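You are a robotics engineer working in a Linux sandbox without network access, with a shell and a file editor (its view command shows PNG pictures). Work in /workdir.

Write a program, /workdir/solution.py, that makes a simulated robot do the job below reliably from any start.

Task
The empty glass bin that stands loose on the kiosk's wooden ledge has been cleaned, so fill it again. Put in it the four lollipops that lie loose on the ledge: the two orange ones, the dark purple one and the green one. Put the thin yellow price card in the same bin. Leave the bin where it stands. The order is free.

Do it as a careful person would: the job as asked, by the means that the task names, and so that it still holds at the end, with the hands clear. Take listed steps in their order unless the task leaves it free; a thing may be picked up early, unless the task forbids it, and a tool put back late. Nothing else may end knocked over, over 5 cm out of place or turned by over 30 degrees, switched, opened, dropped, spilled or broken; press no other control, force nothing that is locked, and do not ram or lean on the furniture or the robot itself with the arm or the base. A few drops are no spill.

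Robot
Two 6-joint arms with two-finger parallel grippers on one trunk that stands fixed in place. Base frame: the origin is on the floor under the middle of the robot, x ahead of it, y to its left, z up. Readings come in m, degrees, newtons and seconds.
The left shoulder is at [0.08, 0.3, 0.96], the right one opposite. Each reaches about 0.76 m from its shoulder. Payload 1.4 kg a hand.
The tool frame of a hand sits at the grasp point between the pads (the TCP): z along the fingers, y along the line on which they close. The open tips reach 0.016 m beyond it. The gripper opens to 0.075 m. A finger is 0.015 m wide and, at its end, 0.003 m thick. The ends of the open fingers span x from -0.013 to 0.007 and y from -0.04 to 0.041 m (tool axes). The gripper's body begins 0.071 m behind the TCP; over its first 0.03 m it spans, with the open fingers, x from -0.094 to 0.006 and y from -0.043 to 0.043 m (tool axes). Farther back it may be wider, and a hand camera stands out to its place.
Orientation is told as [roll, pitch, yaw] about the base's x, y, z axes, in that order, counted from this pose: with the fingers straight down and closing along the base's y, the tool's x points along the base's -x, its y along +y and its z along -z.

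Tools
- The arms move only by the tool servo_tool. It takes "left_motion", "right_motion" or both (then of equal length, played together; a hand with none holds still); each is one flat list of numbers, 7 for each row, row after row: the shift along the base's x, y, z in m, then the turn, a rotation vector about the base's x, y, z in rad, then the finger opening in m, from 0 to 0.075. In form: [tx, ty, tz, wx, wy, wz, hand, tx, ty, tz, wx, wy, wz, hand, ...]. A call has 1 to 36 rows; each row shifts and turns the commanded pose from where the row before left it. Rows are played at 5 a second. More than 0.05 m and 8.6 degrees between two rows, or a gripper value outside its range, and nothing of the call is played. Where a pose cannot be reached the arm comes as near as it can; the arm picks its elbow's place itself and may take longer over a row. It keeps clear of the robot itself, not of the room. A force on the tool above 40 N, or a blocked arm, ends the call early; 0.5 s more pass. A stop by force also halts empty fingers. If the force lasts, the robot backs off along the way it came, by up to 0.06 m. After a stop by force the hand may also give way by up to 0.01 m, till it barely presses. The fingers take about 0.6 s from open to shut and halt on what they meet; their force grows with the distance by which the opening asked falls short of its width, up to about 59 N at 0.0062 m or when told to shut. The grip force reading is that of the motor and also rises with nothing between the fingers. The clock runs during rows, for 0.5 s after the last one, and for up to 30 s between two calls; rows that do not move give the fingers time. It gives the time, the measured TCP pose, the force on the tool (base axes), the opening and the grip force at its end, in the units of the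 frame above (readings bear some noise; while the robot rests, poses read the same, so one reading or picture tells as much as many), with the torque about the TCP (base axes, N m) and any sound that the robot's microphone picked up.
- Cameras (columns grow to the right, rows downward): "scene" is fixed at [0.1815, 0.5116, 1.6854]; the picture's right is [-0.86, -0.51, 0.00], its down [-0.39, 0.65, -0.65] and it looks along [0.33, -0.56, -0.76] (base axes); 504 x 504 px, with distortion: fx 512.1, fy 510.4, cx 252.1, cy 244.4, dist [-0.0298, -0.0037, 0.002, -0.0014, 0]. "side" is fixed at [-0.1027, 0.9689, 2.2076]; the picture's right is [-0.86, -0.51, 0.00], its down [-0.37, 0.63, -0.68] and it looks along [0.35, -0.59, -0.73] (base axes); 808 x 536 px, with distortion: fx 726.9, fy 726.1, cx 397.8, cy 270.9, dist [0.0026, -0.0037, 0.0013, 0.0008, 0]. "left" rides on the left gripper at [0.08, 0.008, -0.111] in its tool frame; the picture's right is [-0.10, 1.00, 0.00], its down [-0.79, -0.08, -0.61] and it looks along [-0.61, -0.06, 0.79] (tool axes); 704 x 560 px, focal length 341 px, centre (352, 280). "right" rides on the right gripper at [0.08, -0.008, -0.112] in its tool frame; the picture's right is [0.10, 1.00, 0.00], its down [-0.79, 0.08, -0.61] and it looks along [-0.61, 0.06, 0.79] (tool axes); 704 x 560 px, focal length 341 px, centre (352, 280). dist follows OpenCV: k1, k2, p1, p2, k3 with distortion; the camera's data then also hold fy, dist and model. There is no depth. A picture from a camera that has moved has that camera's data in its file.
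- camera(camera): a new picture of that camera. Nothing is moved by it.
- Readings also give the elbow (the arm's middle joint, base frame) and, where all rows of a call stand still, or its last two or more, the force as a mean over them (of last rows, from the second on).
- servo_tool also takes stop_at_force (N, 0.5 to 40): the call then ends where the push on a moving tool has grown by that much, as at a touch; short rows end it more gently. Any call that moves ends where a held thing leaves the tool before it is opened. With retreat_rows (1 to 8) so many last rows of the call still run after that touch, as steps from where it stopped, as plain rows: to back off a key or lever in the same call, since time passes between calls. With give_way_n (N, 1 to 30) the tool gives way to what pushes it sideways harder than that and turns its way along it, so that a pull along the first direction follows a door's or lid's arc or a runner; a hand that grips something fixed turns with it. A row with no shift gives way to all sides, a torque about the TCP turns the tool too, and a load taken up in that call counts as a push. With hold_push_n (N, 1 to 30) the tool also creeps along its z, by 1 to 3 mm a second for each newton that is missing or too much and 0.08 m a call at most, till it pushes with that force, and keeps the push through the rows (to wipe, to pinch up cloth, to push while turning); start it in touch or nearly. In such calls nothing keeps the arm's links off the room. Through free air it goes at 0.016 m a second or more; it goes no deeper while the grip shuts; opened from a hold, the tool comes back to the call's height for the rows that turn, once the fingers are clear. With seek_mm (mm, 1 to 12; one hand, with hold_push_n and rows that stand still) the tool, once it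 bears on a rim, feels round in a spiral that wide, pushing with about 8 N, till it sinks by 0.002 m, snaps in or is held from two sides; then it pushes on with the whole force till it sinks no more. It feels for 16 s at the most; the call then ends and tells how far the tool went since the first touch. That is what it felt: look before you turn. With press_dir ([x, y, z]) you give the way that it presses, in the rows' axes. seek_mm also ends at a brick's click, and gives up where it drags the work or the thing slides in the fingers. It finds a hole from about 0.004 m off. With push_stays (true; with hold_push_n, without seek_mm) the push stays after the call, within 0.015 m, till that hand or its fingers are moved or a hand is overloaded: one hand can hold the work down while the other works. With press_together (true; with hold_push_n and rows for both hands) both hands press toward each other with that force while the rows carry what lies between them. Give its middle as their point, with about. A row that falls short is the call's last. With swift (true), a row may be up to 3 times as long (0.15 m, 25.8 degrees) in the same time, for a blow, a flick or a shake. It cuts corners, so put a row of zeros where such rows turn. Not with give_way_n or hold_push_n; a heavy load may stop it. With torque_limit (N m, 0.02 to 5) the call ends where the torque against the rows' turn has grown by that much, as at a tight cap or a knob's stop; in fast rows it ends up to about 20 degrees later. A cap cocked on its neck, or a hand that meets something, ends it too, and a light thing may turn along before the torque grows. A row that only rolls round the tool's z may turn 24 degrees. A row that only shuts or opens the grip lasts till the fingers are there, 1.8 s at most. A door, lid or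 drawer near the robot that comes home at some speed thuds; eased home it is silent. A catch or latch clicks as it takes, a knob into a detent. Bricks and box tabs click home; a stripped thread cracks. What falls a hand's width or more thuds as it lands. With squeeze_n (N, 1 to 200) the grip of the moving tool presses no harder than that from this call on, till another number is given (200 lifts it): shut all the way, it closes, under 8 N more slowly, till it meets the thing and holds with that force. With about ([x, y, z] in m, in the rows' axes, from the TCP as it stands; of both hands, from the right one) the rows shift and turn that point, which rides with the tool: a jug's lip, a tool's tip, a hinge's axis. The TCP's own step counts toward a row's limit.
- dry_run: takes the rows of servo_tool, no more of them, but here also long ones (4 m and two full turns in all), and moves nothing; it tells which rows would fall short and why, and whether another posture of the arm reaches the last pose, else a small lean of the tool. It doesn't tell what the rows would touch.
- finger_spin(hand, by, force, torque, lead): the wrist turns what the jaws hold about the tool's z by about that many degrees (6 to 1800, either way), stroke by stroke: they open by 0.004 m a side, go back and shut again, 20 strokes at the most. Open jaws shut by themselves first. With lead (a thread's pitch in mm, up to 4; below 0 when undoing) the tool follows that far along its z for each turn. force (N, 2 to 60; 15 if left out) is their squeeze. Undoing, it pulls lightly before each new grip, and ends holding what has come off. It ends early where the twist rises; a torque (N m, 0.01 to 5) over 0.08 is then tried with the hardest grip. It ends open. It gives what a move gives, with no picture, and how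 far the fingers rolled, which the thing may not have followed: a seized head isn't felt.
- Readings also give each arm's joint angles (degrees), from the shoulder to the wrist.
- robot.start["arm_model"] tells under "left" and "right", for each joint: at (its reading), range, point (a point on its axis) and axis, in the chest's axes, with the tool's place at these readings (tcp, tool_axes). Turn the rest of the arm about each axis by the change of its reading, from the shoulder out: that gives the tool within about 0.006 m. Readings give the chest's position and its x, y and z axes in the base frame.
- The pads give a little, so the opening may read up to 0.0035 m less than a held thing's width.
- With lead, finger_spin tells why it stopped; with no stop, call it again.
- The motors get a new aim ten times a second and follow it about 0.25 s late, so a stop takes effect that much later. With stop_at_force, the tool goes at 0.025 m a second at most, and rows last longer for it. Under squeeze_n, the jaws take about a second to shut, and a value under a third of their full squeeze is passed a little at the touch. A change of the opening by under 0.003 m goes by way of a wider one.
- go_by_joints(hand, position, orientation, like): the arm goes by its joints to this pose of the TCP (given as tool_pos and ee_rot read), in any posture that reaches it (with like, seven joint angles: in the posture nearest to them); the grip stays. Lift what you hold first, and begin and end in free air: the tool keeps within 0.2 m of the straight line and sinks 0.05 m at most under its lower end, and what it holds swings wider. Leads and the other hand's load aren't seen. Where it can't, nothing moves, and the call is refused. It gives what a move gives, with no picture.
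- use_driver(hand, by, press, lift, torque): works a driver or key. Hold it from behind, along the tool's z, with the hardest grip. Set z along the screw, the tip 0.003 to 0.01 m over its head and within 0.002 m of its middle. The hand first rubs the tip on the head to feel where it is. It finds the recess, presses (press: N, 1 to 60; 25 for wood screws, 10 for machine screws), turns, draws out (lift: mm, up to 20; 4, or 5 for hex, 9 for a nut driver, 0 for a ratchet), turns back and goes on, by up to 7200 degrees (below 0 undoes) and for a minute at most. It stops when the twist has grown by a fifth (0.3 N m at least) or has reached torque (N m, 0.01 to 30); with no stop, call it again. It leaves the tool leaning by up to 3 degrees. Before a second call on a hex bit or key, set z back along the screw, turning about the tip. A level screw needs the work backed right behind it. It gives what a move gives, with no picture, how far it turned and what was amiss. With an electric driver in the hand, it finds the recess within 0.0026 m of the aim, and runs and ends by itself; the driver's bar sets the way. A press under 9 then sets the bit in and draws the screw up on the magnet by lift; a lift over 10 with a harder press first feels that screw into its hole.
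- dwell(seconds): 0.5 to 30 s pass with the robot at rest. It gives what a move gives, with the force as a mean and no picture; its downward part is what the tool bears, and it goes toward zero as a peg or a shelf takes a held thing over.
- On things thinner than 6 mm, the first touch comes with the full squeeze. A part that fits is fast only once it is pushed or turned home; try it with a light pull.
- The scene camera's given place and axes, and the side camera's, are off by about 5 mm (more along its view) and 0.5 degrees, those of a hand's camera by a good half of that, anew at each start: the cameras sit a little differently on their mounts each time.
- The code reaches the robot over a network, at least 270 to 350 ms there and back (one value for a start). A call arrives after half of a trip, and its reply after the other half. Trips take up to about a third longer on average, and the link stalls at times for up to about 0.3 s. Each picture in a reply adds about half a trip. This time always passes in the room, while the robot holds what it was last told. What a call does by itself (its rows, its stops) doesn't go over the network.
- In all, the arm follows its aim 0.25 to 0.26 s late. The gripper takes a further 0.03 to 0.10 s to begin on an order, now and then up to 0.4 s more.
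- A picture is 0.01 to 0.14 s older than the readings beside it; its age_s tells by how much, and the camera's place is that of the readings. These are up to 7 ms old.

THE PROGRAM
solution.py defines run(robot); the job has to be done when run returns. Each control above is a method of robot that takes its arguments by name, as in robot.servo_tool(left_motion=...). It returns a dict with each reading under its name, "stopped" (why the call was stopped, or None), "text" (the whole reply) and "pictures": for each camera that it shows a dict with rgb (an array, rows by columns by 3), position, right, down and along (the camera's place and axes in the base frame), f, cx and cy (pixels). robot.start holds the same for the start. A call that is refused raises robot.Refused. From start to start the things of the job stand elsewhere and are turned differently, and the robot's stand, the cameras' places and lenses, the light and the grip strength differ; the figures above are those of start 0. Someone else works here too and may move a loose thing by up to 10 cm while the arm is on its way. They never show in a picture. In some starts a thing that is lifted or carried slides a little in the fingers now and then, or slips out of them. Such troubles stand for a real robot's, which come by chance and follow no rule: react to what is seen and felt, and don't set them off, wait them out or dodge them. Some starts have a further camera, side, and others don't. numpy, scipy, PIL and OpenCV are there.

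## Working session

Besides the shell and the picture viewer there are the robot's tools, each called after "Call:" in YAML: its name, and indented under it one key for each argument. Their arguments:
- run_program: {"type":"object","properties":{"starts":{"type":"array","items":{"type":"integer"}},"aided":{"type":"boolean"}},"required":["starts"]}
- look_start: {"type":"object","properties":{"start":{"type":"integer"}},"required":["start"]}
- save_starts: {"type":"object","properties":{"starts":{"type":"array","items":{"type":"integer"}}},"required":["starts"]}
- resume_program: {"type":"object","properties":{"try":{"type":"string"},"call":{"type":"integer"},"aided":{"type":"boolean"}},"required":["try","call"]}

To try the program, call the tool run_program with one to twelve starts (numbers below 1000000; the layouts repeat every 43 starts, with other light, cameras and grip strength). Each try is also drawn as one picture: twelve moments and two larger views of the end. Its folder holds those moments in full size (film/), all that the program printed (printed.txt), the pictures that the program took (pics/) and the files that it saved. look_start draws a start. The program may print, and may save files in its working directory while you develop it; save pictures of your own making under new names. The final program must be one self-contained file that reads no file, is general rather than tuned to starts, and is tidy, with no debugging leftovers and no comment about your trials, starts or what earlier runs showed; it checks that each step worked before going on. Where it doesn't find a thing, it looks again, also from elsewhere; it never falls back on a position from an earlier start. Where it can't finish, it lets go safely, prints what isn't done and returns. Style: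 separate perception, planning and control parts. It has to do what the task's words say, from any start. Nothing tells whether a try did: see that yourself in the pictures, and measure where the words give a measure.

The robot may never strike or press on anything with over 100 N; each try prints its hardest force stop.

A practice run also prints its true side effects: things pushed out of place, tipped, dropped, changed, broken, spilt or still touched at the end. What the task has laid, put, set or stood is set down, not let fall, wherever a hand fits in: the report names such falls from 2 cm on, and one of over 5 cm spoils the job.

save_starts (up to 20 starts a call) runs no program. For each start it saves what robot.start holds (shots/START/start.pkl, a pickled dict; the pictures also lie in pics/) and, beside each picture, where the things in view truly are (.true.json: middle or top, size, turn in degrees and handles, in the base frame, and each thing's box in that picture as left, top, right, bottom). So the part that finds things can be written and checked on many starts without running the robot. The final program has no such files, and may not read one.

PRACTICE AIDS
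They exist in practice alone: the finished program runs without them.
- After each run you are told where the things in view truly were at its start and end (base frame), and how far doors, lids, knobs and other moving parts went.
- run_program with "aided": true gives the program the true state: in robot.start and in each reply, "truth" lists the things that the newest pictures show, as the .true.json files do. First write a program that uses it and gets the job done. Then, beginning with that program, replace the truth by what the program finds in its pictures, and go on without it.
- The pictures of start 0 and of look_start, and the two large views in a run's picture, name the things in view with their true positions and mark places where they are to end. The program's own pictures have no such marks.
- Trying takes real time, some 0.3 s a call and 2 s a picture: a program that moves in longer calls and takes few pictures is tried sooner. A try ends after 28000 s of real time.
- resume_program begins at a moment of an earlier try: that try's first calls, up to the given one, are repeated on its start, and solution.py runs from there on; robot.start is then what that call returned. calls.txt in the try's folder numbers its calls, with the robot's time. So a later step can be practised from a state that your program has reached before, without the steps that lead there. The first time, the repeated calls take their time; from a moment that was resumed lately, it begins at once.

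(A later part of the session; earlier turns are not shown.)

```bash
cd /workdir; cat src/c_things.py
```

```text
# ======================================================================================
# Perception: the things on the ledge
# ======================================================================================

LEDGE_TOP = 0.93
LEDGE_DEPTH = 0.189
LEDGE_THICKNESS = 0.018
LEDGE_FREE_LENGTH = 0.61
HEAD_RADIUS = 0.0145
STICK_LENGTH = 0.0855
STICK_SLOPE = 0.145
STICK_AXIS = turn(1, STICK_SLOPE)[:, 0]
BIN_OUTER = np.array([0.160, 0.120])
BIN_WALL = 0.005
BIN_HEIGHT = 0.065
BIN_FLOOR = 0.004
CARD_SIZE = np.array([0.100, 0.070])
GRIPPER_PATCH = np.s_[440:540, 260:440]
BIN_AREA = np.array([[0.42, -0.25], [0.78, 0.25]])


def ramp(values, zero, one):
    return np.clip((values - zero) / (one - zero), 0.0, 1.0)


def thin_lines(image):
    """What stands out from its surroundings as a thin line."""
    disc = cv2.getStructuringElement(cv2.MORPH_ELLIPSE, (17, 17))
    return cv2.morphologyEx(image, cv2.MORPH_TOPHAT, disc)


def colour_cues(rgb):
    """For each pixel, from 0 to 1, how much it looks like each material."""
    smooth = cv2.GaussianBlur(rgb.astype(np.float32), (0, 0), 0.6)
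    grey = np.median(smooth[GRIPPER_PATCH], axis=(0, 1)) + 5
    light = np.log(smooth * (grey.mean() / grey) + 10)
    red, yellow = light[..., 0] - light[..., 1], light[..., 1] - light[..., 2]
    wood = red > min(0.55, np.percentile(red, 95))
    bright = light[..., 1] - np.percentile(light[..., 1][wood], 80)
    detail = np.linalg.norm(cv2.morphologyEx(light, cv2.MORPH_GRADIENT, np.ones((5, 5))), axis=-1)
    green = ramp(red, 0.05, -0.1) * ramp(yellow, 0.1, 0.3) * ramp(bright, 0.0, 0.4)
    warm = ramp(red, -0.1, 0.05) * ramp(yellow - red, 0.5, 0.25) * ramp(bright + np.maximum(red, 0), -0.3, 0.1)
    cues = {
        "wrapper": np.maximum(green, warm),
        "blue": ramp(red + yellow, -0.15, -0.4),
        "print": ramp(detail, 0.15, 0.5),
        "stick": ramp(thin_lines(ramp(yellow - 0.6 * np.maximum(red, 0), -0.2, 0.7)), 0.08, 0.45),
        "glass": ramp(thin_lines(-red), 0.03, 0.3) * ramp(red, 0.25, 0.0),
        "card": ramp(bright, 0.3, 0.9) * ramp(np.abs(red), 0.5, 0.15) * ramp(yellow, 0.8, 0.5),
    }
    cues["paper"] = ramp(cues["card"], 0.6, 0.9)
    cues = {name: cv2.GaussianBlur(cue.astype(np.float32), (0, 0), 1.0) for name, cue in cues.items()}
    return {**cues, "light": light}


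def read_cue(view, cue, points):
    """A cue's values at points (..., 3), and their weights: none where hidden, more where near."""
    pixels, depth = view.project(points)
    return sample(view.cues[cue], pixels), view.sees(pixels) * np.minimum(0.25 / depth, 1.5) ** 2


def read_contrast(view, points, across, full):
    """How much the colour changes from one side of the points to the other, with weights."""
    (one, weights), (other, too) = (read_cue(view, "light", points + side * across) for side in (1, -1))
    return np.minimum(np.linalg.norm(one - other, axis=-1) / full, 1.0), np.minimum(weights, too)


def weighted_mean(readings):
    """The mean over several views' (values, weights) and their last axis; little seen counts less."""
    total = sum((values * weights).mean(-1) for values, weights in readings)
    return total / np.maximum(sum(weights.mean(-1) for _, weights in readings), 0.35)


def frame_of(places):
    """Poses for places given as (x, y, z, yaw)."""
    return make_pose(turn(2, places[..., 3]), places[..., :3])


def outline(size, height, count=10):
    """Points round a level rectangle, side after side."""
    side_by_side = grid([-0.5, 0.5], (np.arange(count) + 0.5) / count - 0.5)
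    flat = np.vstack([side_by_side, side_by_side[:, ::-1]]) * size
    return np.column_stack([flat, np.full(len(flat), height)])


@dataclass
class Shape:
    """How a kind of thing looks: cues expected (weight above 0) or not at points in its own frame."""
    name: str
    height: float
    half_turns: int
    least_certainty: float
    layers: list

    def score(self, views, frames):
        total = 0.0
        for cue, weight, points in self.layers:
            spots = place_points(frames, points)
            total = total + weight * weighted_mean([read_cue(view, cue, spots) for view in views])
        return total

    def certainty(self, views, frame):
        return self.score(views, frame)

    def overlap(self, one, other):
        return np.linalg.norm(one.position - other.position) < 0.06


class CardShape(Shape):
    """A card lying flat: pale within its outline and not outside it."""

    def __init__(self):
        super().__init__("card", 0.001, 1, 0.65, [
            ("card", side, np.vstack([outline(CARD_SIZE - side * gap, 0.0) for gap in (0.002, 0.007, 0.012)]))
            for side in (1, -1)])

    def certainty(self, views, frame):
        """High only if all sides show, with room for views that disagree by some millimetres."""
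        within, without = (place_points(frame, outline(CARD_SIZE + gap, 0.0)).reshape(4, -1, 3) for gap in (-0.014, 0.014))
        sides = [weighted_mean([read_cue(view, "card", band) for view in views]) for band in (within, without)]
        return np.sort(sides[0] - sides[1])[:3].mean()


class LollipopShape(Shape):
    """A lollipop, with its frame in the middle of its head and its stick toward x, sloping down."""

    DISC = np.vstack([radius * heading(np.arange(8) * np.pi / 4) for radius in (0.005, 0.010)])
    RING = heading(np.arange(24) * np.pi / 12)[:, :2]

    def __init__(self, stick_slope):
        self.sloping = make_pose(turn(1, stick_slope), np.zeros(3))
        self.stick = np.outer(np.linspace(0.032, 0.082, 14), self.sloping[:3, 0])
        super().__init__("lollipop", HEAD_RADIUS, 2, 0.42, [
            ("print", 0.4, self.DISC), ("print", -0.3, 0.025 * heading(np.linspace(0.8, 5.5, 14))),
            ("stick", 0.6, self.stick), ("stick", -0.5, np.vstack([self.stick + [0, y, 0] for y in (-0.01, 0.01)]))])

    def readings(self, views, frames):
        """For each view: the ball's outline, the colours within it, the stick and what lies beside that."""
        middle, stick = frames[..., None, :3, 3], place_points(frames, self.stick)
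        for view in views:
            across = unit(np.cross(middle - view.position, UP))
            ring = self.RING @ np.concatenate([across, unit(np.cross(across, middle - view.position))], -2)
            aside = 0.007 * unit(np.cross(stick - view.position, stick - middle))
            yield (read_contrast(view, middle + HEAD_RADIUS * ring, 0.0015 * ring, 0.6),
                   read_cue(view, "wrapper", middle + 0.009 * ring), read_cue(view, "stick", stick),
                   read_cue(view, "stick", np.concatenate([stick + aside, stick - aside], -2)))

    def score(self, views, frames):
        rim, wrapper, stick, beside = map(weighted_mean, zip(*self.readings(views, frames)))
        return rim + 0.3 * wrapper + 0.6 * stick - 0.3 * beside

    def certainty(self, views, frame):
        """High only with an outline all round, a wrapper's colours within it and a stick that stands out."""
        rims, *others = zip(*self.readings(views, frame))
        wrapper, stick, beside = map(weighted_mean, others)
        arcs = weighted_mean([(values.reshape(6, 4), weights.reshape(6, 4)) for values, weights in rims])
        return np.sqrt(np.sort(arcs)[:3].mean() * max(stick - beside, 0.0) * wrapper)

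    def overlap(self, one, other):
        first, second = (place_points(thing.frame, thing.shape.stick)[:, :2] for thing in (one, other))
        shared = np.mean(np.linalg.norm(first[:, None] - second, axis=-1).min(1) < 0.004)
        return shared > 0.4 or np.linalg.norm(one.position - other.position) < 0.024


BIN = Shape("bin", 0.0, 1, 0.38, [
    ("glass", 0.6, outline(BIN_OUTER - BIN_WALL, BIN_HEIGHT - 0.001)),
    ("glass", 0.2, grid(*np.outer(BIN_OUTER - BIN_WALL, [-0.5, 0.5]), np.linspace(0.01, 0.055, 5))),
    ("glass", 0.2, outline(BIN_OUTER - BIN_WALL, 0.002))])
CARD = CardShape()
CARD_IN_BIN = Shape("card", 0.03, 2, 0.72, [
    ("paper", 1.0, grid(np.linspace(-0.04, 0.04, 9), np.linspace(-0.02, 0.02, 5), [0.0]) @ turn(0, 1.0))])
LOLLIPOP = LollipopShape(STICK_SLOPE)
PILED_LOLLIPOPS = [LOLLIPOP, LollipopShape(-0.1), LollipopShape(-0.35)]


@dataclass(eq=False)
class Thing:
    shape: Shape
    place: np.ndarray
    certainty: float

    @property
    def position(self):
        return self.place[:3]

    @property
    def frame(self):
        return frame_of(self.place)


def climb(score, start, steps):
    """The values near `start` with the best score; a step of 0 holds a value."""
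    moves = grid(*[[0.0, -step, step] if step else [0.0] for step in steps])
    best, scale = np.array(start, float), 1.0
    for _ in range(30):
        scores = score(best + scale * moves)
        best = best + scale * moves[scores.argmax()]
        scale = scale if scores.argmax() else scale / 2
        if scale < 0.1:
            break
    return best


def refine(shape, views, place, free_height=False):
    steps = [0.003, 0.003, 0.003 * free_height, 0.05]
    place = climb(lambda places: shape.score(views, frame_of(places)), place, steps)
    return Thing(shape, place, float(shape.certainty(views, frame_of(place))))


def likely_places(shape, views, area, floor, count):
    """The places in an area where a shape's template best fits the views, seen from above."""
    cell, reach = 0.003, 35
    xs, ys = (np.arange(low - reach * cell, high + reach * cell, cell) for low, high in area.T)
    yaws = np.radians(np.arange(0, 180 * shape.half_turns, 5))
    fits = np.zeros((len(yaws), len(xs), len(ys)), np.float32)
    for cue, weight, points in shape.layers:
        plane = grid(xs, ys, [floor + shape.height + points[:, 2].mean()])[:, None]
        plan = weighted_mean([read_cue(view, cue, plane) for view in views]).reshape(len(xs), len(ys))
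        plan = cv2.GaussianBlur(plan.astype(np.float32), (0, 0), 0.6)
        for fit, yaw in zip(fits, yaws):
            kernel = np.zeros((2 * reach + 1,) * 2, np.float32)
            cells = np.rint(points @ turn(2, yaw).T / cell).astype(int) + reach
            np.add.at(kernel, (cells[:, 0], cells[:, 1]), weight / len(points))
            fit += cv2.filter2D(plan, -1, kernel)
    peaks = fits == maximum_filter(fits, (9, 7, 7), mode="wrap")
    cells = np.argwhere(peaks[:, reach:-reach, reach:-reach]) + [0, reach, reach]
    turned, i, j = cells[np.argsort(-fits[tuple(cells.T)])[:4 * count]].T
    places = np.column_stack([xs[i], ys[j], np.full(len(i), floor + shape.height), yaws[turned]])
    nearby = grid(*[[0.0, -0.003, 0.003]] * 2, [0.0], [0.0, -0.05, 0.05])
    scores = shape.score(views, frame_of(places[:, None] + nearby)).max(1)
    return places[np.argsort(-scores)[:count]]


def distinct(things):
    """The things that are certain enough, the clearest first, and each only once."""
    kept = []
    for thing in sorted(things, key=lambda thing: -thing.certainty):
        if thing.certainty > thing.shape.least_certainty and not any(thing.shape.overlap(thing, other) for other in kept):
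            kept.append(thing)
    return kept


def find(shape, views, area, floor=LEDGE_TOP, free_height=False, tries=4):
    """The things of a shape that the views show in an area."""
    return distinct(refine(shape, views, place, free_height) for place in likely_places(shape, views, area, floor, tries))


@dataclass
class Ledge:
    """The ledge's front edge (x) and the side of the carton that ends its free part on the right (y)."""
    front: float
    right_end: float

    @property
    def area(self):
        return np.array([[self.front - 0.01, self.right_end],
                         [self.front + LEDGE_DEPTH + 0.01, self.right_end + LEDGE_FREE_LENGTH]])


def level_on(bin_, views):
    """The small shift and turn after which the bin stands upright on a ledge at LEDGE_TOP."""
    def leaning(values):
        return make_pose(turn(0, values[..., 4]) @ turn(1, values[..., 5]) @ turn(2, values[..., 3]), values[..., :3])

    best = climb(lambda values: BIN.score(views, leaning(values)), [*bin_.place, 0, 0], [0.001] * 3 + [0.01] * 3)
    return frame_of(np.array([best[0], best[1], LEDGE_TOP, best[3]])) @ np.linalg.inv(leaning(best))


def find_front_edge(views):
    """The x and yaw of the ledge's front, from its three long edges and the plain wood between them."""
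    lines = [(0.0, 0.0, 1.0), (0.0, -LEDGE_THICKNESS, 1.0), (LEDGE_DEPTH, 0.0, 1.0),
             (0.0, -LEDGE_THICKNESS / 2, -1.0), (0.008, 0.0, -1.0), (LEDGE_DEPTH - 0.008, 0.0, -1.0)]

    def score(values):
        frames = make_pose(turn(2, values[:, 1]), values[:, :1] * [1.0, 0.0, 0.0] + LEDGE_TOP * UP)
        total = 0.0
        for behind, height, weight in lines:
            points = place_points(frames, grid([behind], np.linspace(-0.24, 0.24, 33), [height]))
            total = total + weight * weighted_mean([read_contrast(
                view, points, 0.0012 * unit(np.cross(points - view.position, [0, 1, 0])), 0.25) for view in views])
        return total

    guesses = grid(np.arange(0.40, 0.62, 0.002), np.radians(np.arange(-3.0, 3.1, 1.0)))
    return climb(score, guesses[score(guesses).argmax()], [0.001, 0.008])


def find_right_end(views, front):
    """The y of the blue carton's side."""
    ys = np.arange(-0.10, -0.42, -0.002)
    faces = grid(ys, front + np.linspace(0.03, 0.15, 13), LEDGE_TOP + np.linspace(0.015, 0.03, 4))
    faces = faces[:, [1, 0, 2]].reshape(len(ys), -1, 3)
    blue = weighted_mean([read_cue(view, "blue", faces) for view in views])
    return ys[np.argmax(blue > 0.5 * blue.max())]


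def square_up(arms, views, change):
    """Moves the frame of the true poses by a small change."""
    for arm in arms.values():
        arm.levelling = change @ arm.levelling
    for view in views:
        view.locate()


def measure_ledge(arms, views, bin_):
    """Squares the true poses with the ledge and measures it."""
    square_up(arms, views, level_on(bin_, views))
    front, yaw = find_front_edge(views)
    square_up(arms, views, frame_of(np.array([front, 0, 0, 0])) @ np.linalg.inv(frame_of(np.array([front, 0, 0, yaw]))))
    return Ledge(front, find_right_end(views, front))
```

```bash
cd /workdir; cat src/d_plan.py
```

```text
# ======================================================================================
# Planning
# ======================================================================================

TRAVEL_HEIGHT = LEDGE_TOP + 0.095
BALL_GRIP = np.array([-0.001, 0.0, 0.005])
BALL_RELEASE = 0.036
CARD_RELEASE = 0.022
CARD_PINCH_OPENING = 0.03
CARD_BALANCE = 0.015
CARD_DRAG_TILT = 38.0
GREATEST_FALL = 0.046
RIM_FROM_ABOVE = BIN_HEIGHT - 0.005
HOPELESS = 150.0
NOTHING = np.zeros((0, 3))
STAGES = np.array([0.0, 0.15, 0.35, 0.65, 1.0])
LINE_OF_SIGHT = unit(np.array([-0.2, 0.0, 1.0]))


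def box_points(*ranges):
    return grid(*[np.linspace(low, high, 3) for low, high in ranges])


FINGER_EDGES = np.vstack([np.linspace(FINGER[a], FINGER[b], count)
                          for a, b, count in [(0, 4, 12), (2, 5, 12), (1, 7, 10), (3, 8, 14), (5, 8, 8)]])
BODY_POINTS = np.vstack([box_points((-0.094, 0.007), (-0.045, 0.045), (-0.101, -0.071))] + [
    0.04 * heading(np.arange(6) * np.pi / 3) + [-0.044, 0.0, z] for z in (-0.13, -0.19)])
CAMERA_POINTS = np.vstack([box_points((0.075, 0.101), (-0.013, 0.013), (-0.135, -0.110)),
                           grid(np.linspace(0.01, 0.07, 7), [-0.007, 0.007], [-0.116])])
LOLLIPOP_POINTS = np.vstack([HEAD_RADIUS * unit(grid(*[[-1.0, 0.0, 1.0]] * 3)),
                             np.outer(np.linspace(0.02, STICK_LENGTH + 0.002, 8), STICK_AXIS)])
CARD_POINTS = grid(*np.outer(CARD_SIZE, np.linspace(-0.5, 0.5, 9)), [0.0])


def both_fingers(opening):
    """Points (..., n, 3) that outline the fingers in the tool frame, for openings (...)."""
    points = FINGER_EDGES + np.multiply.outer(opening, [[0.0, 0.5, 0.0]])
    return np.concatenate([points, points * [1.0, -1.0, 1.0]], -2)


def joined(*point_sets):
    """Several sets of points (..., n, 3) as one, in single precision for speed."""
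    batch = np.broadcast_shapes(*[points.shape[:-2] for points in point_sets])
    return np.concatenate([np.broadcast_to(points, batch + points.shape[-2:]) for points in point_sets], -2, dtype="f")


def corner_distance(first, second):
    """The distance from a corner, given how far a point lies beyond each of its two faces."""
    return np.sqrt(np.maximum(first, 0) ** 2 + np.maximum(second, 0) ** 2) + np.minimum(np.maximum(first, second), 0)


def stick_radius(along):
    """A lollipop's thickness along its stick: the wrapper's collar comes first."""
    return np.where(along < 0.029, 0.005, 0.002)


def stick_from_fingers(pose, frame, narrowest, widest):
    """The least distance of a lollipop's stick from what the fingers sweep between two openings."""
    along = np.linspace(0.017, STICK_LENGTH, 24)
    x, y, z = np.moveaxis(in_frame(pose, place_points(frame, np.outer(along, STICK_AXIS))), -1, 0)
    behind_tip = FINGERTIP[2] - z
    beside = np.maximum(np.maximum(-behind_tip, x - 0.007), -0.68 * (x + 0.005) - 0.74 * behind_tip)
    across = np.maximum(narrowest[..., None] / 2 - np.abs(y), np.abs(y) - widest[..., None] / 2 - 0.003 - behind_tip / 3)
    return (corner_distance(beside, across) - stick_radius(along)).min(-1)


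def lollipop_distance(points, lollipops):
    """The least distance of points (..., n, 3) from any of the lollipops."""
    least = np.ones(points.shape[:-2])
    for thing in lollipops:
        x, y, z = np.moveaxis(in_frame(thing.frame @ thing.shape.sloping, points), -1, 0)
        aside = y ** 2 + z ** 2
        head = np.sqrt((x ** 2 + aside).min(-1)) - HEAD_RADIUS
        stick = np.sqrt(((x - np.clip(x, 0.0, STICK_LENGTH)) ** 2 + aside).min(-1)) - 0.003
        least = np.minimum(least, np.minimum(head, stick))
    return least


class Space:
    """The kiosk and the bin, as what a hand must keep clear of."""

    FITTINGS = np.array([
        [(0.005, 0.30), (-0.40, 0.004), (-0.02, 0.074)],   # the wafer cartons
        [(0.030, 0.40), (-0.40, -0.075), (0.00, 0.600)],   # the right glass tower
        [(0.020, 0.40), (0.660, 1.100), (0.00, 0.600)],    # the left glass tower
        [(0.030, 0.20), (0.510, 0.700), (-0.02, 0.008)],   # keys and papers
        [(0.212, 0.50), (-0.40, 1.100), (-0.10, 0.022)],   # goods behind the ledge
        [(0.214, 0.50), (-0.40, 1.100), (0.116, 0.134)],   # the glass shelf
        [(0.240, 0.50), (-0.40, 1.100), (0.116, 0.600)]])  # goods on the shelf
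    FAR = 0.03

    def __init__(self, ledge, bin_):
        self.ledge, self.bin = ledge, bin_
        self.boxes = np.float32(self.FITTINGS + np.array([ledge.front, ledge.right_end, LEDGE_TOP])[:, None])

    def over_ledge(self, points, clutter=0.0):
        """The least distance of points (..., n, 3) from the ledge's board and a layer of clutter on it."""
        return corner_distance(np.abs(points[..., 0] - float(self.ledge.front + LEDGE_DEPTH / 2)) - LEDGE_DEPTH / 2,
                               np.maximum(points[..., 2] - LEDGE_TOP - clutter,
                                          LEDGE_TOP - LEDGE_THICKNESS - points[..., 2])).min(-1)

    def inside_walls(self, points):
        """How far each point lies inside the bin's walls, seen from above."""
        local = np.abs(in_frame(self.bin.frame, points))
        half_length, half_width = (BIN_OUTER / 2 - BIN_WALL).tolist()
        return np.minimum(half_length - local[..., 0], half_width - local[..., 1])

    def inside(self, things):
        return [thing for thing in things if self.inside_walls(thing.position[None])[0] > 0]

    def outside(self, things):
        return [thing for thing in things if self.inside_walls(thing.position[None])[0] <= 0]

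    def room(self, points, rim=BIN_HEIGHT):
        """The least distance of points (..., n, 3) from the bin's walls and the kiosk's fittings."""
        sideways = np.abs(self.inside_walls(points) + BIN_WALL / 2) - BIN_WALL / 2
        least = np.minimum(corner_distance(sideways, points[..., 2] - LEDGE_TOP - rim).min(-1), self.FAR)
        axes = np.ascontiguousarray(np.moveaxis(points, -1, 0))
        spans = [(values.min() - self.FAR, values.max() + self.FAR) for values in axes]
        for box in self.boxes:
            if all(low < most and high > fewest for (low, high), (fewest, most) in zip(box, spans)):
                gaps = [np.maximum(low - values, values - high) for values, (low, high) in zip(axes, box)]
                least = np.minimum(least, np.maximum(np.maximum(gaps[0], gaps[1]), gaps[2]).min(-1))
        return least


def margin(values, least, ample):
    """A cost that is 0 from `ample` on, grows to 1 at `least`, and rises steeply below that."""
    short = np.maximum((ample - values) / (ample - least), 0.0)
    return np.where(short > 1, 25 * short - 24, short ** 2)


def shortfall(values, ample):
    """A cost that is 0 from `ample` on and 1 at 0, and goes on growing."""
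    return np.maximum(1 - values / ample, 0.0)


def evolve(cost, bounds, rounds=28, brood=300):
    """The values within bounds (n, 2) with the least cost, and that cost."""
    random = np.random.default_rng(0)
    low, high = np.transpose(bounds)
    values = random.uniform(low, high, (6 * brood, len(low)))
    costs = cost(values)
    for spread in np.geomspace(0.22, 0.02, rounds):
        best = np.argsort(costs)[:brood // 6]
        parents = values[random.choice(best, (2, brood))]
        children = np.where(random.random(parents[0].shape) < 0.1, parents[1], parents[0])
        children += spread * (high - low) * random.normal(size=children.shape) * (random.random(children.shape) < 0.5)
        values = np.vstack([values[best], np.clip(children, low, high)])
        costs = np.concatenate([costs[best], cost(values[len(best):])])
    return values[costs.argmin()], costs.min()


@dataclass
class Approach:
    """A way (steps, ..., 4, 4) between a pose at a thing, which comes first, and one in free air."""
    way: np.ndarray
    opening: np.ndarray
    cost: np.ndarray = 0.0
    fall: np.ndarray = 0.0

    @property
    def pose(self):
        return self.way[0]

    @property
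    def clear(self):
        return self.way[-1]


def leaning_up(pose, lean, rise):
    """Shifts (steps, ..., 3) up from a pose, that lean by so much toward the hand's back."""
    back = -unit(pose[..., :3, 2] * [1.0, 1.0, 0.0])
    return np.multiply.outer(STAGES, np.asarray(rise)[..., None] * (UP + np.asarray(lean)[..., None] * back))


def approach_from_above(pose, lean, opening):
    return Approach(shifted(pose, leaning_up(pose, lean, TRAVEL_HEIGHT - pose[..., 2, 3])), opening, 0.3 * lean)


def holding_at(axes, held, middle):
    """The pose with these axes that brings the middle of a held thing to a point (..., 1, 3)."""
    return make_pose(axes, (middle - held[..., None, :3, 3] @ np.swapaxes(axes, -1, -2))[..., 0, :])


def lowest(pose, points):
    return place_points(pose, points)[..., 2].min(-1)


class Planner:
    """Chooses poses and ways for one arm."""

    def __init__(self, arm, space):
        self.arm, self.space = arm, space
        self.camera = CAMERA_POINTS + [0.0, 0.009 * SIDE[arm.hand], 0.0]

    def bearing(self, point):
        """The azimuth of a point from the arm's base, in degrees."""
        return np.degrees(np.arctan2(*(point - self.arm.base)[1::-1]))

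    def attitudes(self, point):
        """Bounds for azimuth, tilt, roll and lean at a point."""
        return [self.bearing(point) + np.array([-80.0, 80.0]), (10.0, 75.0), (-60.0, 60.0), (0.0, 1.3)]

    def hand(self, opening, load=NOTHING):
        return joined(both_fingers(opening), BODY_POINTS, self.camera, load)

    def tightness(self, way, points, rim=BIN_HEIGHT):
        """The cost for the joints, the camera and the points, of poses (steps, ..., 4, 4)."""
        return (2 * margin(self.arm.slack(way).min(0), np.radians(3), np.radians(15))
                + 4 * margin(self.space.room(place_points(way, points), rim).min(0), 0.004, 0.016)
                + 2 * margin(self.space.over_ledge(place_points(way, self.camera)).min(0), 0.003, 0.015))

    def overhang(self, poses, load):
        """The cost of holding a load where it would miss the ledge if it slipped."""
        if not load.size:
            return 0.0
        middle = place_points(poses, load.mean(-2, keepdims=True))
        return 1.5 * shortfall(middle[..., 0, 0] - self.space.ledge.front, 0.025)

    def crowding(self, poses, opening, load):
        """The cost of poses (..., 4, 4) that should be well away from everything."""
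        points = place_points(poses, self.hand(opening, load))
        room = np.minimum(self.space.room(points), self.space.over_ledge(points, 2 * HEAD_RADIUS))
        return margin(room, 0.008, 0.022) + self.overhang(poses, load)

    def route(self, start, goal, opening, load):
        """Poses through which the hand gets from one pose in free air to another."""
        first, last = self.arm.joints_for(np.array([start, goal]))
        limits = self.arm.limits + np.radians([3.0, -3.0])

        def corners(values):
            """Two bends, each given as a share of the way and a shift."""
            bends = np.moveaxis(values.reshape(-1, 2, 4), 1, 0)
            poses = shifted(self.arm.true_pose(first + bends[..., :1] * (last - first)), bends[..., 1:])
            return np.array(np.broadcast_arrays(first, *np.clip(self.arm.joints_for(poses), *limits.T), last))

        def cost(values):
            bends = corners(values)
            poses = self.arm.true_pose(np.concatenate(np.linspace(bends[:-1], bends[1:], 11, axis=1)))
            steps = np.linalg.norm(np.diff(place_points(poses, self.camera[:1])[..., 0, :], axis=0), axis=-1)
            steps = np.maximum(steps, np.linalg.norm(np.diff(poses[..., :3, 3], axis=0), axis=-1))
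            costs = self.crowding(poses, opening, load)
            return costs.max(0) + (steps * (4 + 10 * (costs[1:] + costs[:-1]))).sum(0)

        direct = self.crowding(self.arm.true_pose(np.linspace(first, last, 40)), opening, load)
        if direct.max() <= max(direct[0], direct[-1], 0.2):
            return goal
        shifts = [(-0.18, 0.05), (-0.08, 0.08), (-0.02, 0.08)]
        best = evolve(cost, [(0.0, 0.5), *shifts, (0.5, 1.0), *shifts], rounds=10, brood=48)[0]
        return self.arm.true_pose(corners(best)[1:, 0])

    def viewpoint(self, target, rolls, load):
        """A pose in free air from which the hand's camera looks down on a point, as steeply as it can."""
        def looking(values):
            azimuth, tilt, roll, distance = values.T
            axes = attitude(azimuth, tilt, roll)
            sight = axes @ LINE_OF_SIGHT
            pose = make_pose(axes, target - distance[..., None] * sight - axes @ self.arm.mount[:3, 3])
            height = lowest(pose, self.hand(WIDE_OPEN, load)) - LEDGE_TOP - BIN_HEIGHT
            return pose, (0.4 * margin(self.arm.slack(pose), np.radians(3), np.radians(15)) + margin(height, 0.01, 0.025)
                          + self.crowding(pose, WIDE_OPEN, load) + 3 * sight[..., 2] + 8 * distance)

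        bounds = [self.bearing(target) + np.array([-40.0, 40.0]), (5.0, 85.0), rolls, (0.19, 0.36)]
        return looking(evolve(lambda values: looking(values)[1], bounds, rounds=10, brood=100)[0])[0]

    def take_ball(self, values, lollipop, others):
        """Taking a lollipop by its head, for rows of (azimuth, tilt, roll, lean, opening)."""
        azimuth, tilt, roll, lean, opening = values.T
        axes = attitude(azimuth, tilt, roll)
        pose = make_pose(axes, lollipop.position - axes @ BALL_GRIP)
        lift = np.maximum(LEDGE_TOP + 0.0015 - lowest(pose, both_fingers(opening)), 0.0)
        take = approach_from_above(shifted(pose, lift[..., None] * UP), lean, opening)
        descent = stick_from_fingers(take.way[:3], lollipop.frame, opening, opening).min(0)
        closing = stick_from_fingers(take.pose, lollipop.frame, np.asarray(2 * HEAD_RADIUS), opening)
        neighbours = lollipop_distance(place_points(take.way[:3], self.hand(opening)), others).min(0)
        take.cost = (take.cost + self.tightness(take.way, self.hand(opening)) + tilt / 60
                     + self.overhang(take.clear, BALL_GRIP[None]) + 3 * margin(-lift, -0.005, 0.0)
                     + 3 * margin(descent, 0.001, 0.006) + 5 * margin(closing, -0.004, 0.003)
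                     + 1.5 * margin(opening, 0.037, 0.052) + 1.5 * shortfall(neighbours, 0.004))
        return take

    def put_ball(self, values, held, filled):
        """Laying a held lollipop in the bin, for rows of (azimuth, tilt, roll, lean, x, y, gap below it)."""
        azimuth, tilt, roll, lean, x, y, gap = values.T
        head = place_points(self.space.bin.frame, np.stack([x, y, BIN_FLOOR + HEAD_RADIUS + gap], -1)[..., None, :])
        put = approach_from_above(holding_at(attitude(azimuth, tilt, roll), held, head), lean, BALL_RELEASE)
        load = place_points(held, LOLLIPOP_POINTS)
        laid = place_points(put.pose, load)
        low = joined(laid, place_points(put.pose, both_fingers(BALL_RELEASE)))
        put.fall = np.maximum(gap, gap + 0.4 * (laid[..., -1, 2] - head[..., 0, 2]) + 0.005)
        landing = head - np.asarray(gap)[..., None, None] * UP
        put.cost = (put.cost + self.tightness(put.way, self.hand(BALL_RELEASE, load), RIM_FROM_ABOVE)
                    + self.overhang(put.clear, load) + margin(self.space.inside_walls(laid).min(-1), 0.002, 0.010)
                    + 2 * shortfall(self.space.inside_walls(laid[..., -1, :][..., None, :])[..., 0], 0.022)
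                    + margin(low[..., 2].min(-1) - LEDGE_TOP - BIN_FLOOR, 0.001, 0.005)
                    + 4 * margin(GREATEST_FALL - put.fall, 0.004, GREATEST_FALL) + 250 * put.fall
                    + shortfall(lollipop_distance(low, filled), 0.005)
                    + 2 * shortfall(lollipop_distance(landing, filled), HEAD_RADIUS))
        return put

    def bin_bounds(self):
        free = BIN_OUTER / 2 - BIN_WALL - HEAD_RADIUS
        return self.attitudes(self.space.bin.position) + [(-free[0], free[0]), (-free[1], free[1]), (0.0, 0.04)]

    def lollipop_to_bin(self, lollipop, others, filled):
        """The best approaches for taking a lollipop and for laying it in the bin."""
        def both(values):
            take = self.take_ball(values[..., :5], lollipop, others)
            return take, self.put_ball(values[..., 5:], np.linalg.inv(take.pose) @ lollipop.frame, filled)

        bounds = self.attitudes(lollipop.position) + [(0.038, 0.052)] + self.bin_bounds()
        return both(evolve(lambda values: sum(step.cost for step in both(values)), bounds)[0])

    def lollipop_into_bin(self, held, filled):
        """The best approach for laying a held lollipop in the bin."""
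        return self.put_ball(evolve(lambda values: self.put_ball(values, held, filled).cost, self.bin_bounds())[0], held, filled)

    def press_on_card(self, values, card):
        """Sliding the card to the edge, for rows of (azimuth, tilt, lean, x and y on the card, shift along y).

        Only steep fingertips take the card along, and they must stay over the ledge.
        """
        azimuth, tilt, lean, x, y, aside = values.T
        axes, front = attitude(azimuth, tilt), self.space.ledge.front
        spot = place_points(card.frame, np.stack([x, y, np.zeros_like(x)], -1)[..., None, :])[..., 0, :]
        pose = make_pose(axes, spot - axes @ [FINGERTIP[0], 0.0, FINGERTIP[2]])
        pose = shifted(pose, (card.position[2] - lowest(pose, both_fingers(0.0)))[..., None] * UP)
        wanted = card.position[0] - front - CARD_BALANCE
        pull = np.clip(spot[..., 0] - front - 0.014, 0.0, wanted)
        slide = np.multiply.outer(STAGES, np.stack([-pull, aside, np.zeros_like(x)], -1))
        down, up = (approach_from_above(at, lean, 0.0) for at in (pose, shifted(pose, slide[-1])))
        swept = place_points(shifted(card.frame, slide[1:]), CARD_POINTS)
        down.cost = (down.cost + self.tightness(np.concatenate([down.way, shifted(pose, slide), up.way]), self.hand(0.0))
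                     + 3 * margin(self.space.room(swept).min(0), -0.002, 0.025) + 15 * np.abs(aside)
                     + 3 * margin(-tilt, -CARD_DRAG_TILT, 12 - CARD_DRAG_TILT)
                     + 8 * (1 - pull / wanted) + margin(spot[..., 0] - pull - front, 0.014, 0.03) + 10 * np.hypot(x, y))
        return down, up

    def card_to_edge(self, card):
        """The best approaches for the start and the end of the card's slide."""
        azimuths, tilts, _, leans = self.attitudes(card.position)
        bounds = [azimuths, tilts, leans, *np.outer(CARD_SIZE / 2 - 0.012, [-1, 1]), (-0.12, 0.12)]
        return self.press_on_card(evolve(lambda values: self.press_on_card(values, card)[0].cost, bounds, 20, 150)[0], card)

    def take_card(self, values, card, roll):
        """Pinching the card where it juts out, for rows of (azimuth, x and y of the fingertips)."""
        azimuth, x, y = values.T
        axes = attitude(azimuth, 90.0, roll)
        tips = np.stack([x, y, np.full_like(x, card.position[2] + 0.002)], -1)
        pose = make_pose(axes, tips - FINGERTIP[2] * axes[..., 2])
        take = Approach(shifted(pose, np.multiply.outer(STAGES, -0.055 * axes[..., 2])), CARD_PINCH_OPENING)
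        pad = np.abs(in_frame(card.frame, place_points(pose, grid([-0.005, 0.006], [0.0], [0.014, 0.004]))))
        inset = (CARD_SIZE / 2 - pad[..., :2]).min(-1).mean(-1)
        raised = shifted(take.way[::4], (TRAVEL_HEIGHT - LEDGE_TOP) * UP)
        take.cost = (self.tightness(np.concatenate([take.way[::2], raised]), self.hand(take.opening))
                     + 3 * margin(self.space.over_ledge(place_points(pose, self.hand(take.opening))), 0.002, 0.006)
                     + 6 * margin(inset, 0.002, 0.016))
        return take

    def put_card(self, values, held, filled, roll):
        """Laying the held card in the bin, for rows of (azimuth, tilt, lean, x, y, z, extra roll, tilt above)."""
        azimuth, tilt, lean, x, y, z, extra_roll, extra_tilt = values.T
        middle = place_points(self.space.bin.frame, np.stack([x, y, z], -1)[..., None, :])
        axes = attitude(azimuth, tilt + np.multiply.outer(STAGES, extra_tilt), roll + extra_roll)
        poses = make_pose(axes, holding_at(axes[0], held, middle)[..., :3, 3])
        load = place_points(held, CARD_POINTS)
        rise = LEDGE_TOP + BIN_HEIGHT + 0.015 - lowest(poses[-1], self.hand(0.0, load))
        put = Approach(shifted(poses, leaning_up(poses[0], lean, rise)), CARD_RELEASE, fall=z - 0.02)
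        laid = place_points(put.pose, load)
        low = joined(laid, place_points(put.pose, both_fingers(CARD_RELEASE)))
        put.cost = (self.tightness(put.way, self.hand(CARD_RELEASE, load)) + self.overhang(put.clear, load) + 0.3 * lean
                    + 3 * margin(self.space.inside_walls(laid).min(-1), 0.002, 0.018)
                    + margin(laid[..., 2].min(-1) - LEDGE_TOP - BIN_FLOOR, 0.0, 0.004)
                    + shortfall(lollipop_distance(low, filled), 0.003) + 6 * margin(-z, -0.062, -0.025))
        return put

    def card_put_bounds(self):
        return [self.attitudes(self.space.bin.position)[0], (20.0, 80.0), (0.0, 1.3),
                (-0.04, 0.04), (-0.03, 0.03), (0.02, 0.065), (-30.0, 30.0), (0.0, 40.0)]

    def card_into_bin(self, held, filled, roll):
        """The best approach for laying the held card in the bin."""
        best = evolve(lambda values: self.put_card(values, held, filled, roll).cost, self.card_put_bounds())[0]
        return self.put_card(best, held, filled, roll)

    def card_to_bin(self, card, filled):
        """The best approaches for pinching the card and for laying it in the bin."""
        def both(values, roll):
            take = self.take_card(values[..., :3], card, roll)
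            return take, self.put_card(values[..., 3:], np.linalg.inv(take.pose) @ card.frame, filled, roll)

        bounds = [(-50.0, 50.0), self.space.ledge.front + np.array([-0.02, 0.0]),
                  card.position[1] + np.array([-0.05, 0.05])] + self.card_put_bounds()
        plans = [both(evolve(lambda values: sum(step.cost for step in both(values, roll)), bounds)[0], roll)
                 for roll in (-90.0, 90.0)]
        return min(plans, key=lambda plan: sum(step.cost for step in plan))
```

```bash
cd /workdir; cat src/e_control.py
```

```text
# ======================================================================================
# Control
# ======================================================================================

class Trouble(Exception):
    """A step didn't work out."""


def joint_path(arm, corners, stride):
    """Joint angles along straight pieces between the corners, at most `stride` of tool travel apart."""
    fine = np.vstack([corners[:1]] + [np.linspace(a, b, 21)[1:] for a, b in zip(corners, corners[1:])])
    poses = arm.pose(fine)
    shift = np.linalg.norm(np.diff(poses[:, :3, 3], axis=0), axis=1)
    spin = Rotation.from_matrix(poses[1:, :3, :3] @ np.swapaxes(poses[:-1, :3, :3], 1, 2)).magnitude()
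    progress = np.concatenate([[0.0], np.cumsum(np.maximum(shift / stride, spin / min(0.12, 6 * stride)) + 1e-9)])
    marks = np.linspace(0.0, progress[-1], int(np.ceil(progress[-1])) + 1)
    return np.stack([np.interp(marks, progress, column) for column in fine.T], 1)


class Hand:
    """Moves one hand to true poses, works its fingers and takes its pictures."""

    FRICTION = np.radians([0.19, 0.55, 0.38, 0.27, 0.28, 0.28])
    LONGEST_ROW = np.array([0.048, np.radians(8.4)])
    PRESSING = {"hold_push_n": 3.0, "press_dir": [0.0, 0.0, -1.0]}

    def __init__(self, robot, name):
        self.robot, self.name, self.reply = robot, name, robot.start
        self.arm = Arm(robot.start, name)
        self.asked_opening = WIDE_OPEN
        self.lag = np.zeros(6)
        self.load, self.load_width = NOTHING, 0.0
        self.way_out = None

    @property
    def pose(self):
        return self.arm.true_pose(self.arm.read(self.reply))

    @property
    def opening(self):
        return self.reply[f"{self.name}_opening"]

    @property
    def holding(self):
        return self.load.size > 0

    def look(self):
        return View(self.robot.camera(camera=self.name)["pictures"][self.name], self.arm, self.opening)

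    def play(self, steps, **options):
        """Sends steps (n, 6) of the commanded pose to the arm."""
        steps = np.asarray(steps)
        parts = 1 + (np.linalg.norm(np.reshape(steps, (-1, 2, 3)), axis=2) / self.LONGEST_ROW).max(1).astype(int)
        rows = np.column_stack([steps / parts[:, None], np.full(len(steps), self.asked_opening)]).repeat(parts, 0)
        for first in range(0, len(rows), 36):
            motion = {f"{self.name}_motion": rows[first:first + 36].ravel().tolist()}
            try:
                self.reply = self.robot.servo_tool(**motion, **options)
            except self.robot.Refused as refusal:
                raise Trouble(f"a move was refused ({refusal})") from refusal
            if self.holding and self.opening < self.load_width / 2:
                self.load = NOTHING
                raise Trouble("what the hand held has slipped out")
            if self.reply["stopped"]:
                raise Trouble(f"a move was stopped ({self.reply['stopped']})")

    def move(self, poses, stride=0.025):
        """Goes through true poses, straight in the joints, with the command ahead by the joints' friction."""
        poses = np.reshape(poses, (-1, 4, 4))
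        path = joint_path(self.arm, np.vstack([self.arm.read(self.reply), self.arm.joints_for(poses)]), stride)
        leads = [self.lag]
        for change in np.diff(path, axis=0):
            leads.append(np.clip(leads[-1] + 6 * change, -self.FRICTION, self.FRICTION))
        aims, self.lag = self.arm.pose(path + leads), np.zeros(6)
        self.play([step_between(a, b) for a, b in zip(aims, aims[1:])])
        behind = path[-1] - self.arm.read(self.reply)
        self.lag = np.clip(leads[-1] + 0.5 * behind, -2 * self.FRICTION, 2 * self.FRICTION)
        if self.distance(poses[-1]) > 0.03:
            raise Trouble("the hand fell short of where it was sent")

    def distance(self, pose):
        return np.linalg.norm(pose[..., :3, 3] - self.pose[:3, 3], axis=-1)

    def settle(self, pose, within, tries):
        """Takes out what is left of the way to a pose; stops pushing where something is in the way."""
        pushed, gap = np.zeros(6), np.inf
        for _ in range(tries):
            if self.distance(pose) <= within:
                return
            self.move(pose, stride=0.006)
            pushed += step_between(self.pose, pose)
            if self.distance(pose) > max(0.005, 0.8 * gap):
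                self.play([-pushed])
                return
            gap = self.distance(pose)

    def enter(self, way):
        """Follows a way from its end in free air to its first pose."""
        self.way_out = way
        self.settle(way[-1], within=0.004, tries=1)
        self.move(way[-2:0:-1], stride=0.012)
        self.settle(way[0], within=0.0018, tries=4)

    def withdraw(self):
        """Gets back into free air, if the hand isn't there."""
        if self.way_out is not None:
            passed = min(self.distance(self.way_out).argmin() + 1, len(self.way_out) - 1)
            self.move(self.way_out[passed:], stride=0.012)
            self.way_out = None

    def grip(self, squeeze):
        """Shuts the fingers and gives the width of what is between them."""
        self.asked_opening = 0.0
        self.play(np.zeros((6, 6)), squeeze_n=squeeze)
        return self.opening

    def release(self, opening):
        self.load, self.asked_opening = NOTHING, float(max(opening, self.opening + 0.007))
        self.play(np.zeros((5, 6)))

    def drag(self, goal):
        """Presses lightly on what is under the fingertips and draws it toward the robot, to below a pose.

        The wrist gives way under the pull, so each stroke also turns it back.
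        """
        aim = self.pose
        try:
            self.play(np.zeros((8, 6)), **self.PRESSING)
            for _ in range(30):
                step = step_between(self.pose, goal) * [1, 1, 0, 1, 1, 1]
                if step[0] > -0.002 or np.linalg.norm((aim - self.pose)[:2, 3]) > 0.05:
                    break
                step[:3] *= min(1.0, 0.012 / np.linalg.norm(step[:3]))
                aim = nudged(aim, step)
                self.play(np.tile(step / 7, (7, 1)), **self.PRESSING)
        finally:
            self.ease_off(step_between(aim, self.pose) * [1, 1, 0, 1, 1, 1])

    def ease_off(self, slack):
        """Ends a press: takes the pull off together with the push, so that nothing springs, and rises."""
        low, rise = self.pose[2, 3], np.array([0.0, 0.0, 0.004, 0.0, 0.0, 0.0])
        self.play(np.tile(slack / 6 + rise, (6, 1)))
        for _ in range(6):
            if self.pose[2, 3] < low + 0.012:
                self.play(np.tile(rise, (4, 1)))
        self.lag = np.zeros(6)
```

```bash
cd /workdir; cat src/f_job.py
```

```text
# ======================================================================================
# The job
# ======================================================================================

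LOLLIPOPS = 4
ROUNDS = 7
# Poses as (x, y, z, azimuth, tilt, roll) for the left hand; the right one mirrors them.
PARKED = (0.30, 0.38, 1.04, 15, 8, 0)
SURVEY = [(0.41, 0.22, 1.085, -10, 20, 0), (0.48, 0.17, 1.10, 0, 33, 0), (0.50, 0.13, 1.09, -10, 33, 65),
          (0.44, 0.04, 1.09, -30, 33, 0), (0.52, 0.07, 1.10, -25, 38, -70), (0.52, 0.12, 1.09, -35, 52, 10),
          (0.38, 0.15, 1.07, 5, 60, 0), (0.35, 0.19, 1.05, -5, 85, -85)]
# What each hand looks at in a scan, counted from the ledge's right end, and how scans differ.
SCAN = {"left": (0.50, 0.41, 0.32), "right": (0.05, 0.14, 0.23)}
OTHER_VIEWS = [(0.0, 0.0, 0.0), (0.03, 0.03, 0.0), (-0.03, -0.025, 0.0)]
ROLLED = ((50.0, 90.0), (-90.0, -50.0))
BALL_SQUEEZE = 30.0
BALL_WIDTHS = (0.023, 0.038)
FULL_SQUEEZE = 200.0


def mirrored(hand, x, y, z, azimuth, tilt, roll):
    side = SIDE[hand.name]
    return make_pose(attitude(side * azimuth, tilt, side * roll), [x, side * y, z])


def around(thing, reach):
    return thing.position[:2] + [[-reach], [reach]]


def feasible(*approaches):
    """The first of the approaches, if all of them can be made."""
    if any(approach.cost > HOPELESS for approach in approaches):
        raise Trouble("there is no room for the hand")
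    return approaches[0]


class Job:
    """Looks at the ledge, fetches what lies on it, and looks again till nothing is left."""

    def __init__(self, robot):
        self.hands = [Hand(robot, name) for name in HANDS]
        self.space, self.working = None, None
        self.loose, self.card = [], None
        self.filled, self.lollipops_in, self.card_in = [], 0, False

    # ---- Getting about ----

    def planner(self, hand):
        return Planner(hand.arm, self.space)

    def travel(self, hand, goal, opening=WIDE_OPEN):
        """Takes a hand through free air, with the other one out of the way; a load keeps its grip."""
        if self.working is not hand:
            self.park()
            self.working = hand
        hand.withdraw()
        if not hand.holding:
            hand.asked_opening = float(opening)
        hand.move(self.planner(hand).route(hand.pose, goal, max(hand.opening, hand.asked_opening), hand.load))

    def park(self):
        if self.working:
            self.travel(self.working, mirrored(self.working, *PARKED))
            self.working = None

    def approach(self, hand, approach):
        self.travel(hand, feasible(approach).clear, approach.opening)
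        hand.enter(approach.way)

    # ---- Looking ----

    def look_down(self, hand, target, rolls):
        self.travel(hand, self.planner(hand).viewpoint(target, rolls, hand.load))
        return hand.look()

    def look_twice(self, hand, target):
        return [self.look_down(hand, target, rolls) for rolls in ROLLED]

    def survey(self):
        """Calibrates the arms and measures the ledge, with views from elsewhere if the first don't do."""
        arms, views = {hand.name: hand.arm for hand in self.hands}, []
        for hand in self.hands:
            hand.move(mirrored(hand, *PARKED))
        for again in range(3):
            for hand in self.hands:
                for pose in SURVEY:
                    hand.move(shifted(mirrored(hand, *pose), again * np.array([-0.015, 0.0, 0.005])))
                    views.append(hand.look())
                hand.move(mirrored(hand, *PARKED))
            agreement = Calibration(arms, views).solve()
            bins = find(BIN, views, BIN_AREA, free_height=True)
            if agreement > 0.35 and bins:
                ledge = measure_ledge(arms, views, bins[0])
                self.space = Space(ledge, refine(BIN, views, np.array([*bins[0].place[:2], LEDGE_TOP, bins[0].place[3]])))
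                return
        raise Trouble("the bin wasn't found")

    def scan(self, shift):
        """Looks over the whole ledge."""
        ledge, views = self.space.ledge, []
        for hand in self.hands:
            for rolls, order in zip(ROLLED, (1, -1)):
                for along in SCAN[hand.name][::order]:
                    target = np.array([ledge.front + LEDGE_DEPTH / 2, ledge.right_end + along, LEDGE_TOP])
                    views.append(self.look_down(hand, target + shift, rolls))
        if not self.locate_bin(views):
            raise Trouble("the bin isn't in view")
        self.note_contents(views)
        found = self.space.outside(find(LOLLIPOP, views, ledge.area, tries=16))
        self.loose = [thing for rank, thing in enumerate(found)
                      if thing.certainty > 0.6 or rank < LOLLIPOPS - self.lollipops_in]
        self.card = next(iter(self.space.outside(find(CARD, views, ledge.area))), None)

    def locate_bin(self, views):
        """Notes where the views show the bin; tells whether they do."""
        found = find(BIN, views, self.space.ledge.area)
        if found:
            self.space.bin = found[0]
        return bool(found)

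    def note_contents(self, views):
        def in_bin(shapes, reach, tries):
            area, floor = around(self.space.bin, reach), LEDGE_TOP + BIN_FLOOR
            return self.space.inside(distinct(
                thing for shape in shapes for thing in find(shape, views, area, floor, True, tries)))

        self.filled = in_bin(PILED_LOLLIPOPS, 0.08, 8)[:LOLLIPOPS]
        self.lollipops_in = max(self.lollipops_in, sum(thing.certainty > 0.5 for thing in self.filled))
        self.card_in |= bool(in_bin([CARD_IN_BIN], 0.05, 4))

    def look_at_bin(self, hand):
        """Makes sure where the bin stands, and gives the views."""
        target = np.maximum(self.space.bin.position, [self.space.ledge.front + LEDGE_DEPTH / 2, -np.inf, 0.0])
        views = self.look_twice(hand, target)
        if not self.locate_bin(views):
            raise Trouble("the bin isn't where it was")
        return views

    def look_for(self, hand, thing, within):
        """The thing as a close look shows it now, if it is no farther than that from where it was."""
        area = np.clip(around(thing, 0.11), *self.space.ledge.area)
        found = self.space.outside(find(thing.shape, self.look_twice(hand, thing.position), area, tries=8))
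        found.sort(key=lambda other: np.linalg.norm(other.position - thing.position))
        if not found or np.linalg.norm(found[0].position - thing.position) > within:
            raise Trouble(f"a {thing.shape.name} isn't where it was")
        return found[0]

    # ---- Fetching ----

    def deliver(self, hand, take, plan_put):
        """Lays what the hand holds in the bin, or, failing that, back where it was taken.

        Tells whether the place where it was let go is within the bin, as a new look shows that.
        """
        way_back = Approach(hand.way_out, take.opening)
        for _ in range(3):
            try:
                self.look_at_bin(hand)
                put = plan_put()
                self.approach(hand, put)
                if put.fall + (hand.pose - put.pose)[2, 3] > GREATEST_FALL:
                    raise Trouble("the hand didn't get low enough in the bin")
            except Trouble as trouble:
                if not hand.holding:
                    raise
                print(f"Trying again: {trouble}.")
            else:
                laid = place_points(hand.pose, hand.load.mean(0, keepdims=True))
                hand.release(put.opening)
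                self.note_contents(self.look_at_bin(hand))
                return self.space.inside_walls(laid)[0] > 0
        self.attempt(self.approach, hand, way_back)
        hand.release(take.opening)
        hand.way_out = take.way
        raise Trouble("the way into the bin is blocked")

    def fetch_lollipop(self, thing):
        others = [other for other in self.loose if other is not thing]

        def plan(hand):
            return self.planner(hand).lollipop_to_bin(thing, others, self.filled)

        hand = min(self.hands, key=lambda hand: sum(step.cost for step in plan(hand)))
        thing = self.look_for(hand, thing, 0.03)
        take = feasible(*plan(hand))
        self.approach(hand, take)
        width = hand.grip(BALL_SQUEEZE)
        if not BALL_WIDTHS[0] < width < BALL_WIDTHS[1]:
            hand.release(take.opening)
            raise Trouble("the fingers missed a lollipop's head")
        held = np.linalg.inv(hand.pose) @ thing.frame
        held[1, 3] = 0.0
        hand.load, hand.load_width = place_points(held, LOLLIPOP_POINTS), width
        self.loose, before = others, self.lollipops_in
        if not self.deliver(hand, take, lambda: self.planner(hand).lollipop_into_bin(held, self.filled)):
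            raise Trouble("a lollipop was let go beside the bin")
        self.lollipops_in = max(self.lollipops_in, before + 1)

    def slide_card(self, hand):
        """Draws the card toward the ledge's edge under the shut fingertips."""
        down, up = self.planner(hand).card_to_edge(self.card)
        self.approach(hand, Approach(shifted(down.way, 0.007 * UP), 0.0, down.cost))
        view = hand.look()
        seen = refine(CARD, [view], self.card.place, free_height=True)
        if np.linalg.norm(seen.position - self.card.position) > 0.015 or CARD.score([view], seen.frame) < 0.25:
            raise Trouble("the card isn't under the fingertips")
        try:
            hand.drag(up.pose)
        finally:
            moved = (hand.pose - down.pose)[:3, 3] * [1.0, 1.0, 0.0]
            hand.way_out = shifted(down.way, moved)
            self.card.place[:3] += moved

    def fetch_card(self):
        hand = min(self.hands, key=lambda hand: self.planner(hand).card_to_edge(self.card)[0].cost)
        self.card = self.look_for(hand, self.card, 0.1)
        for _ in range(4):
            if self.card.position[0] < self.space.ledge.front + CARD_BALANCE + 0.006:
                break
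            self.slide_card(hand)
            self.card = self.look_for(hand, self.card, 0.1)
        take = feasible(*self.planner(hand).card_to_bin(self.card, self.filled))
        self.approach(hand, take)
        hand.grip(FULL_SQUEEZE)
        held = np.linalg.inv(take.pose) @ self.card.frame
        hand.load, hand.load_width = place_points(held, CARD_POINTS), 0.0
        hand.way_out = shifted(take.pose, np.outer([0.0, 0.02, 0.05], UP))
        hand.move(hand.way_out[1:], stride=0.012)
        if refine(CARD, [hand.look()], self.card.place).certainty > CARD.least_certainty:
            hand.load = NOTHING
            raise Trouble("the fingers missed the card")
        self.card = None
        roll = 90.0 * np.sign(take.pose[2, 1])
        self.deliver(hand, take, lambda: self.planner(hand).card_into_bin(held, self.filled, roll))
        if not self.card_in:
            raise Trouble("the card that was laid in the bin isn't seen there")

    # ---- The whole ----

    def attempt(self, step, *arguments):
        """Does a step and tells whether it worked."""
        try:
            step(*arguments)
        except Trouble as trouble:
            print(f"Setback: {trouble}.")
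            return False
        return True

    @property
    def undone(self):
        missing = max(LOLLIPOPS - self.lollipops_in, len(self.loose))
        return ([f"{missing} of the lollipops"] if missing else []) + (["the price card"] if self.card or not self.card_in else [])

    def work(self):
        for round_ in range(ROUNDS):
            if not self.attempt(self.scan, np.array(OTHER_VIEWS[round_ % len(OTHER_VIEWS)])):
                continue
            if not self.undone or round_ == ROUNDS - 1 or (round_ > 2 and not self.loose and not self.card):
                return
            for thing in sorted(self.loose, key=lambda thing: thing.position[0]):
                self.attempt(self.fetch_lollipop, thing)
            if self.card and (self.lollipops_in >= LOLLIPOPS or round_ > 1):
                self.attempt(self.fetch_card)


def main(robot):
    job = Job(robot)
    if job.attempt(job.survey):
        job.work()
        any(job.attempt(job.park) for _ in range(3))
    print(f"Not seen in the bin: {' and '.join(job.undone)}." if job.undone else "The lollipops and the card are in the bin.")
```

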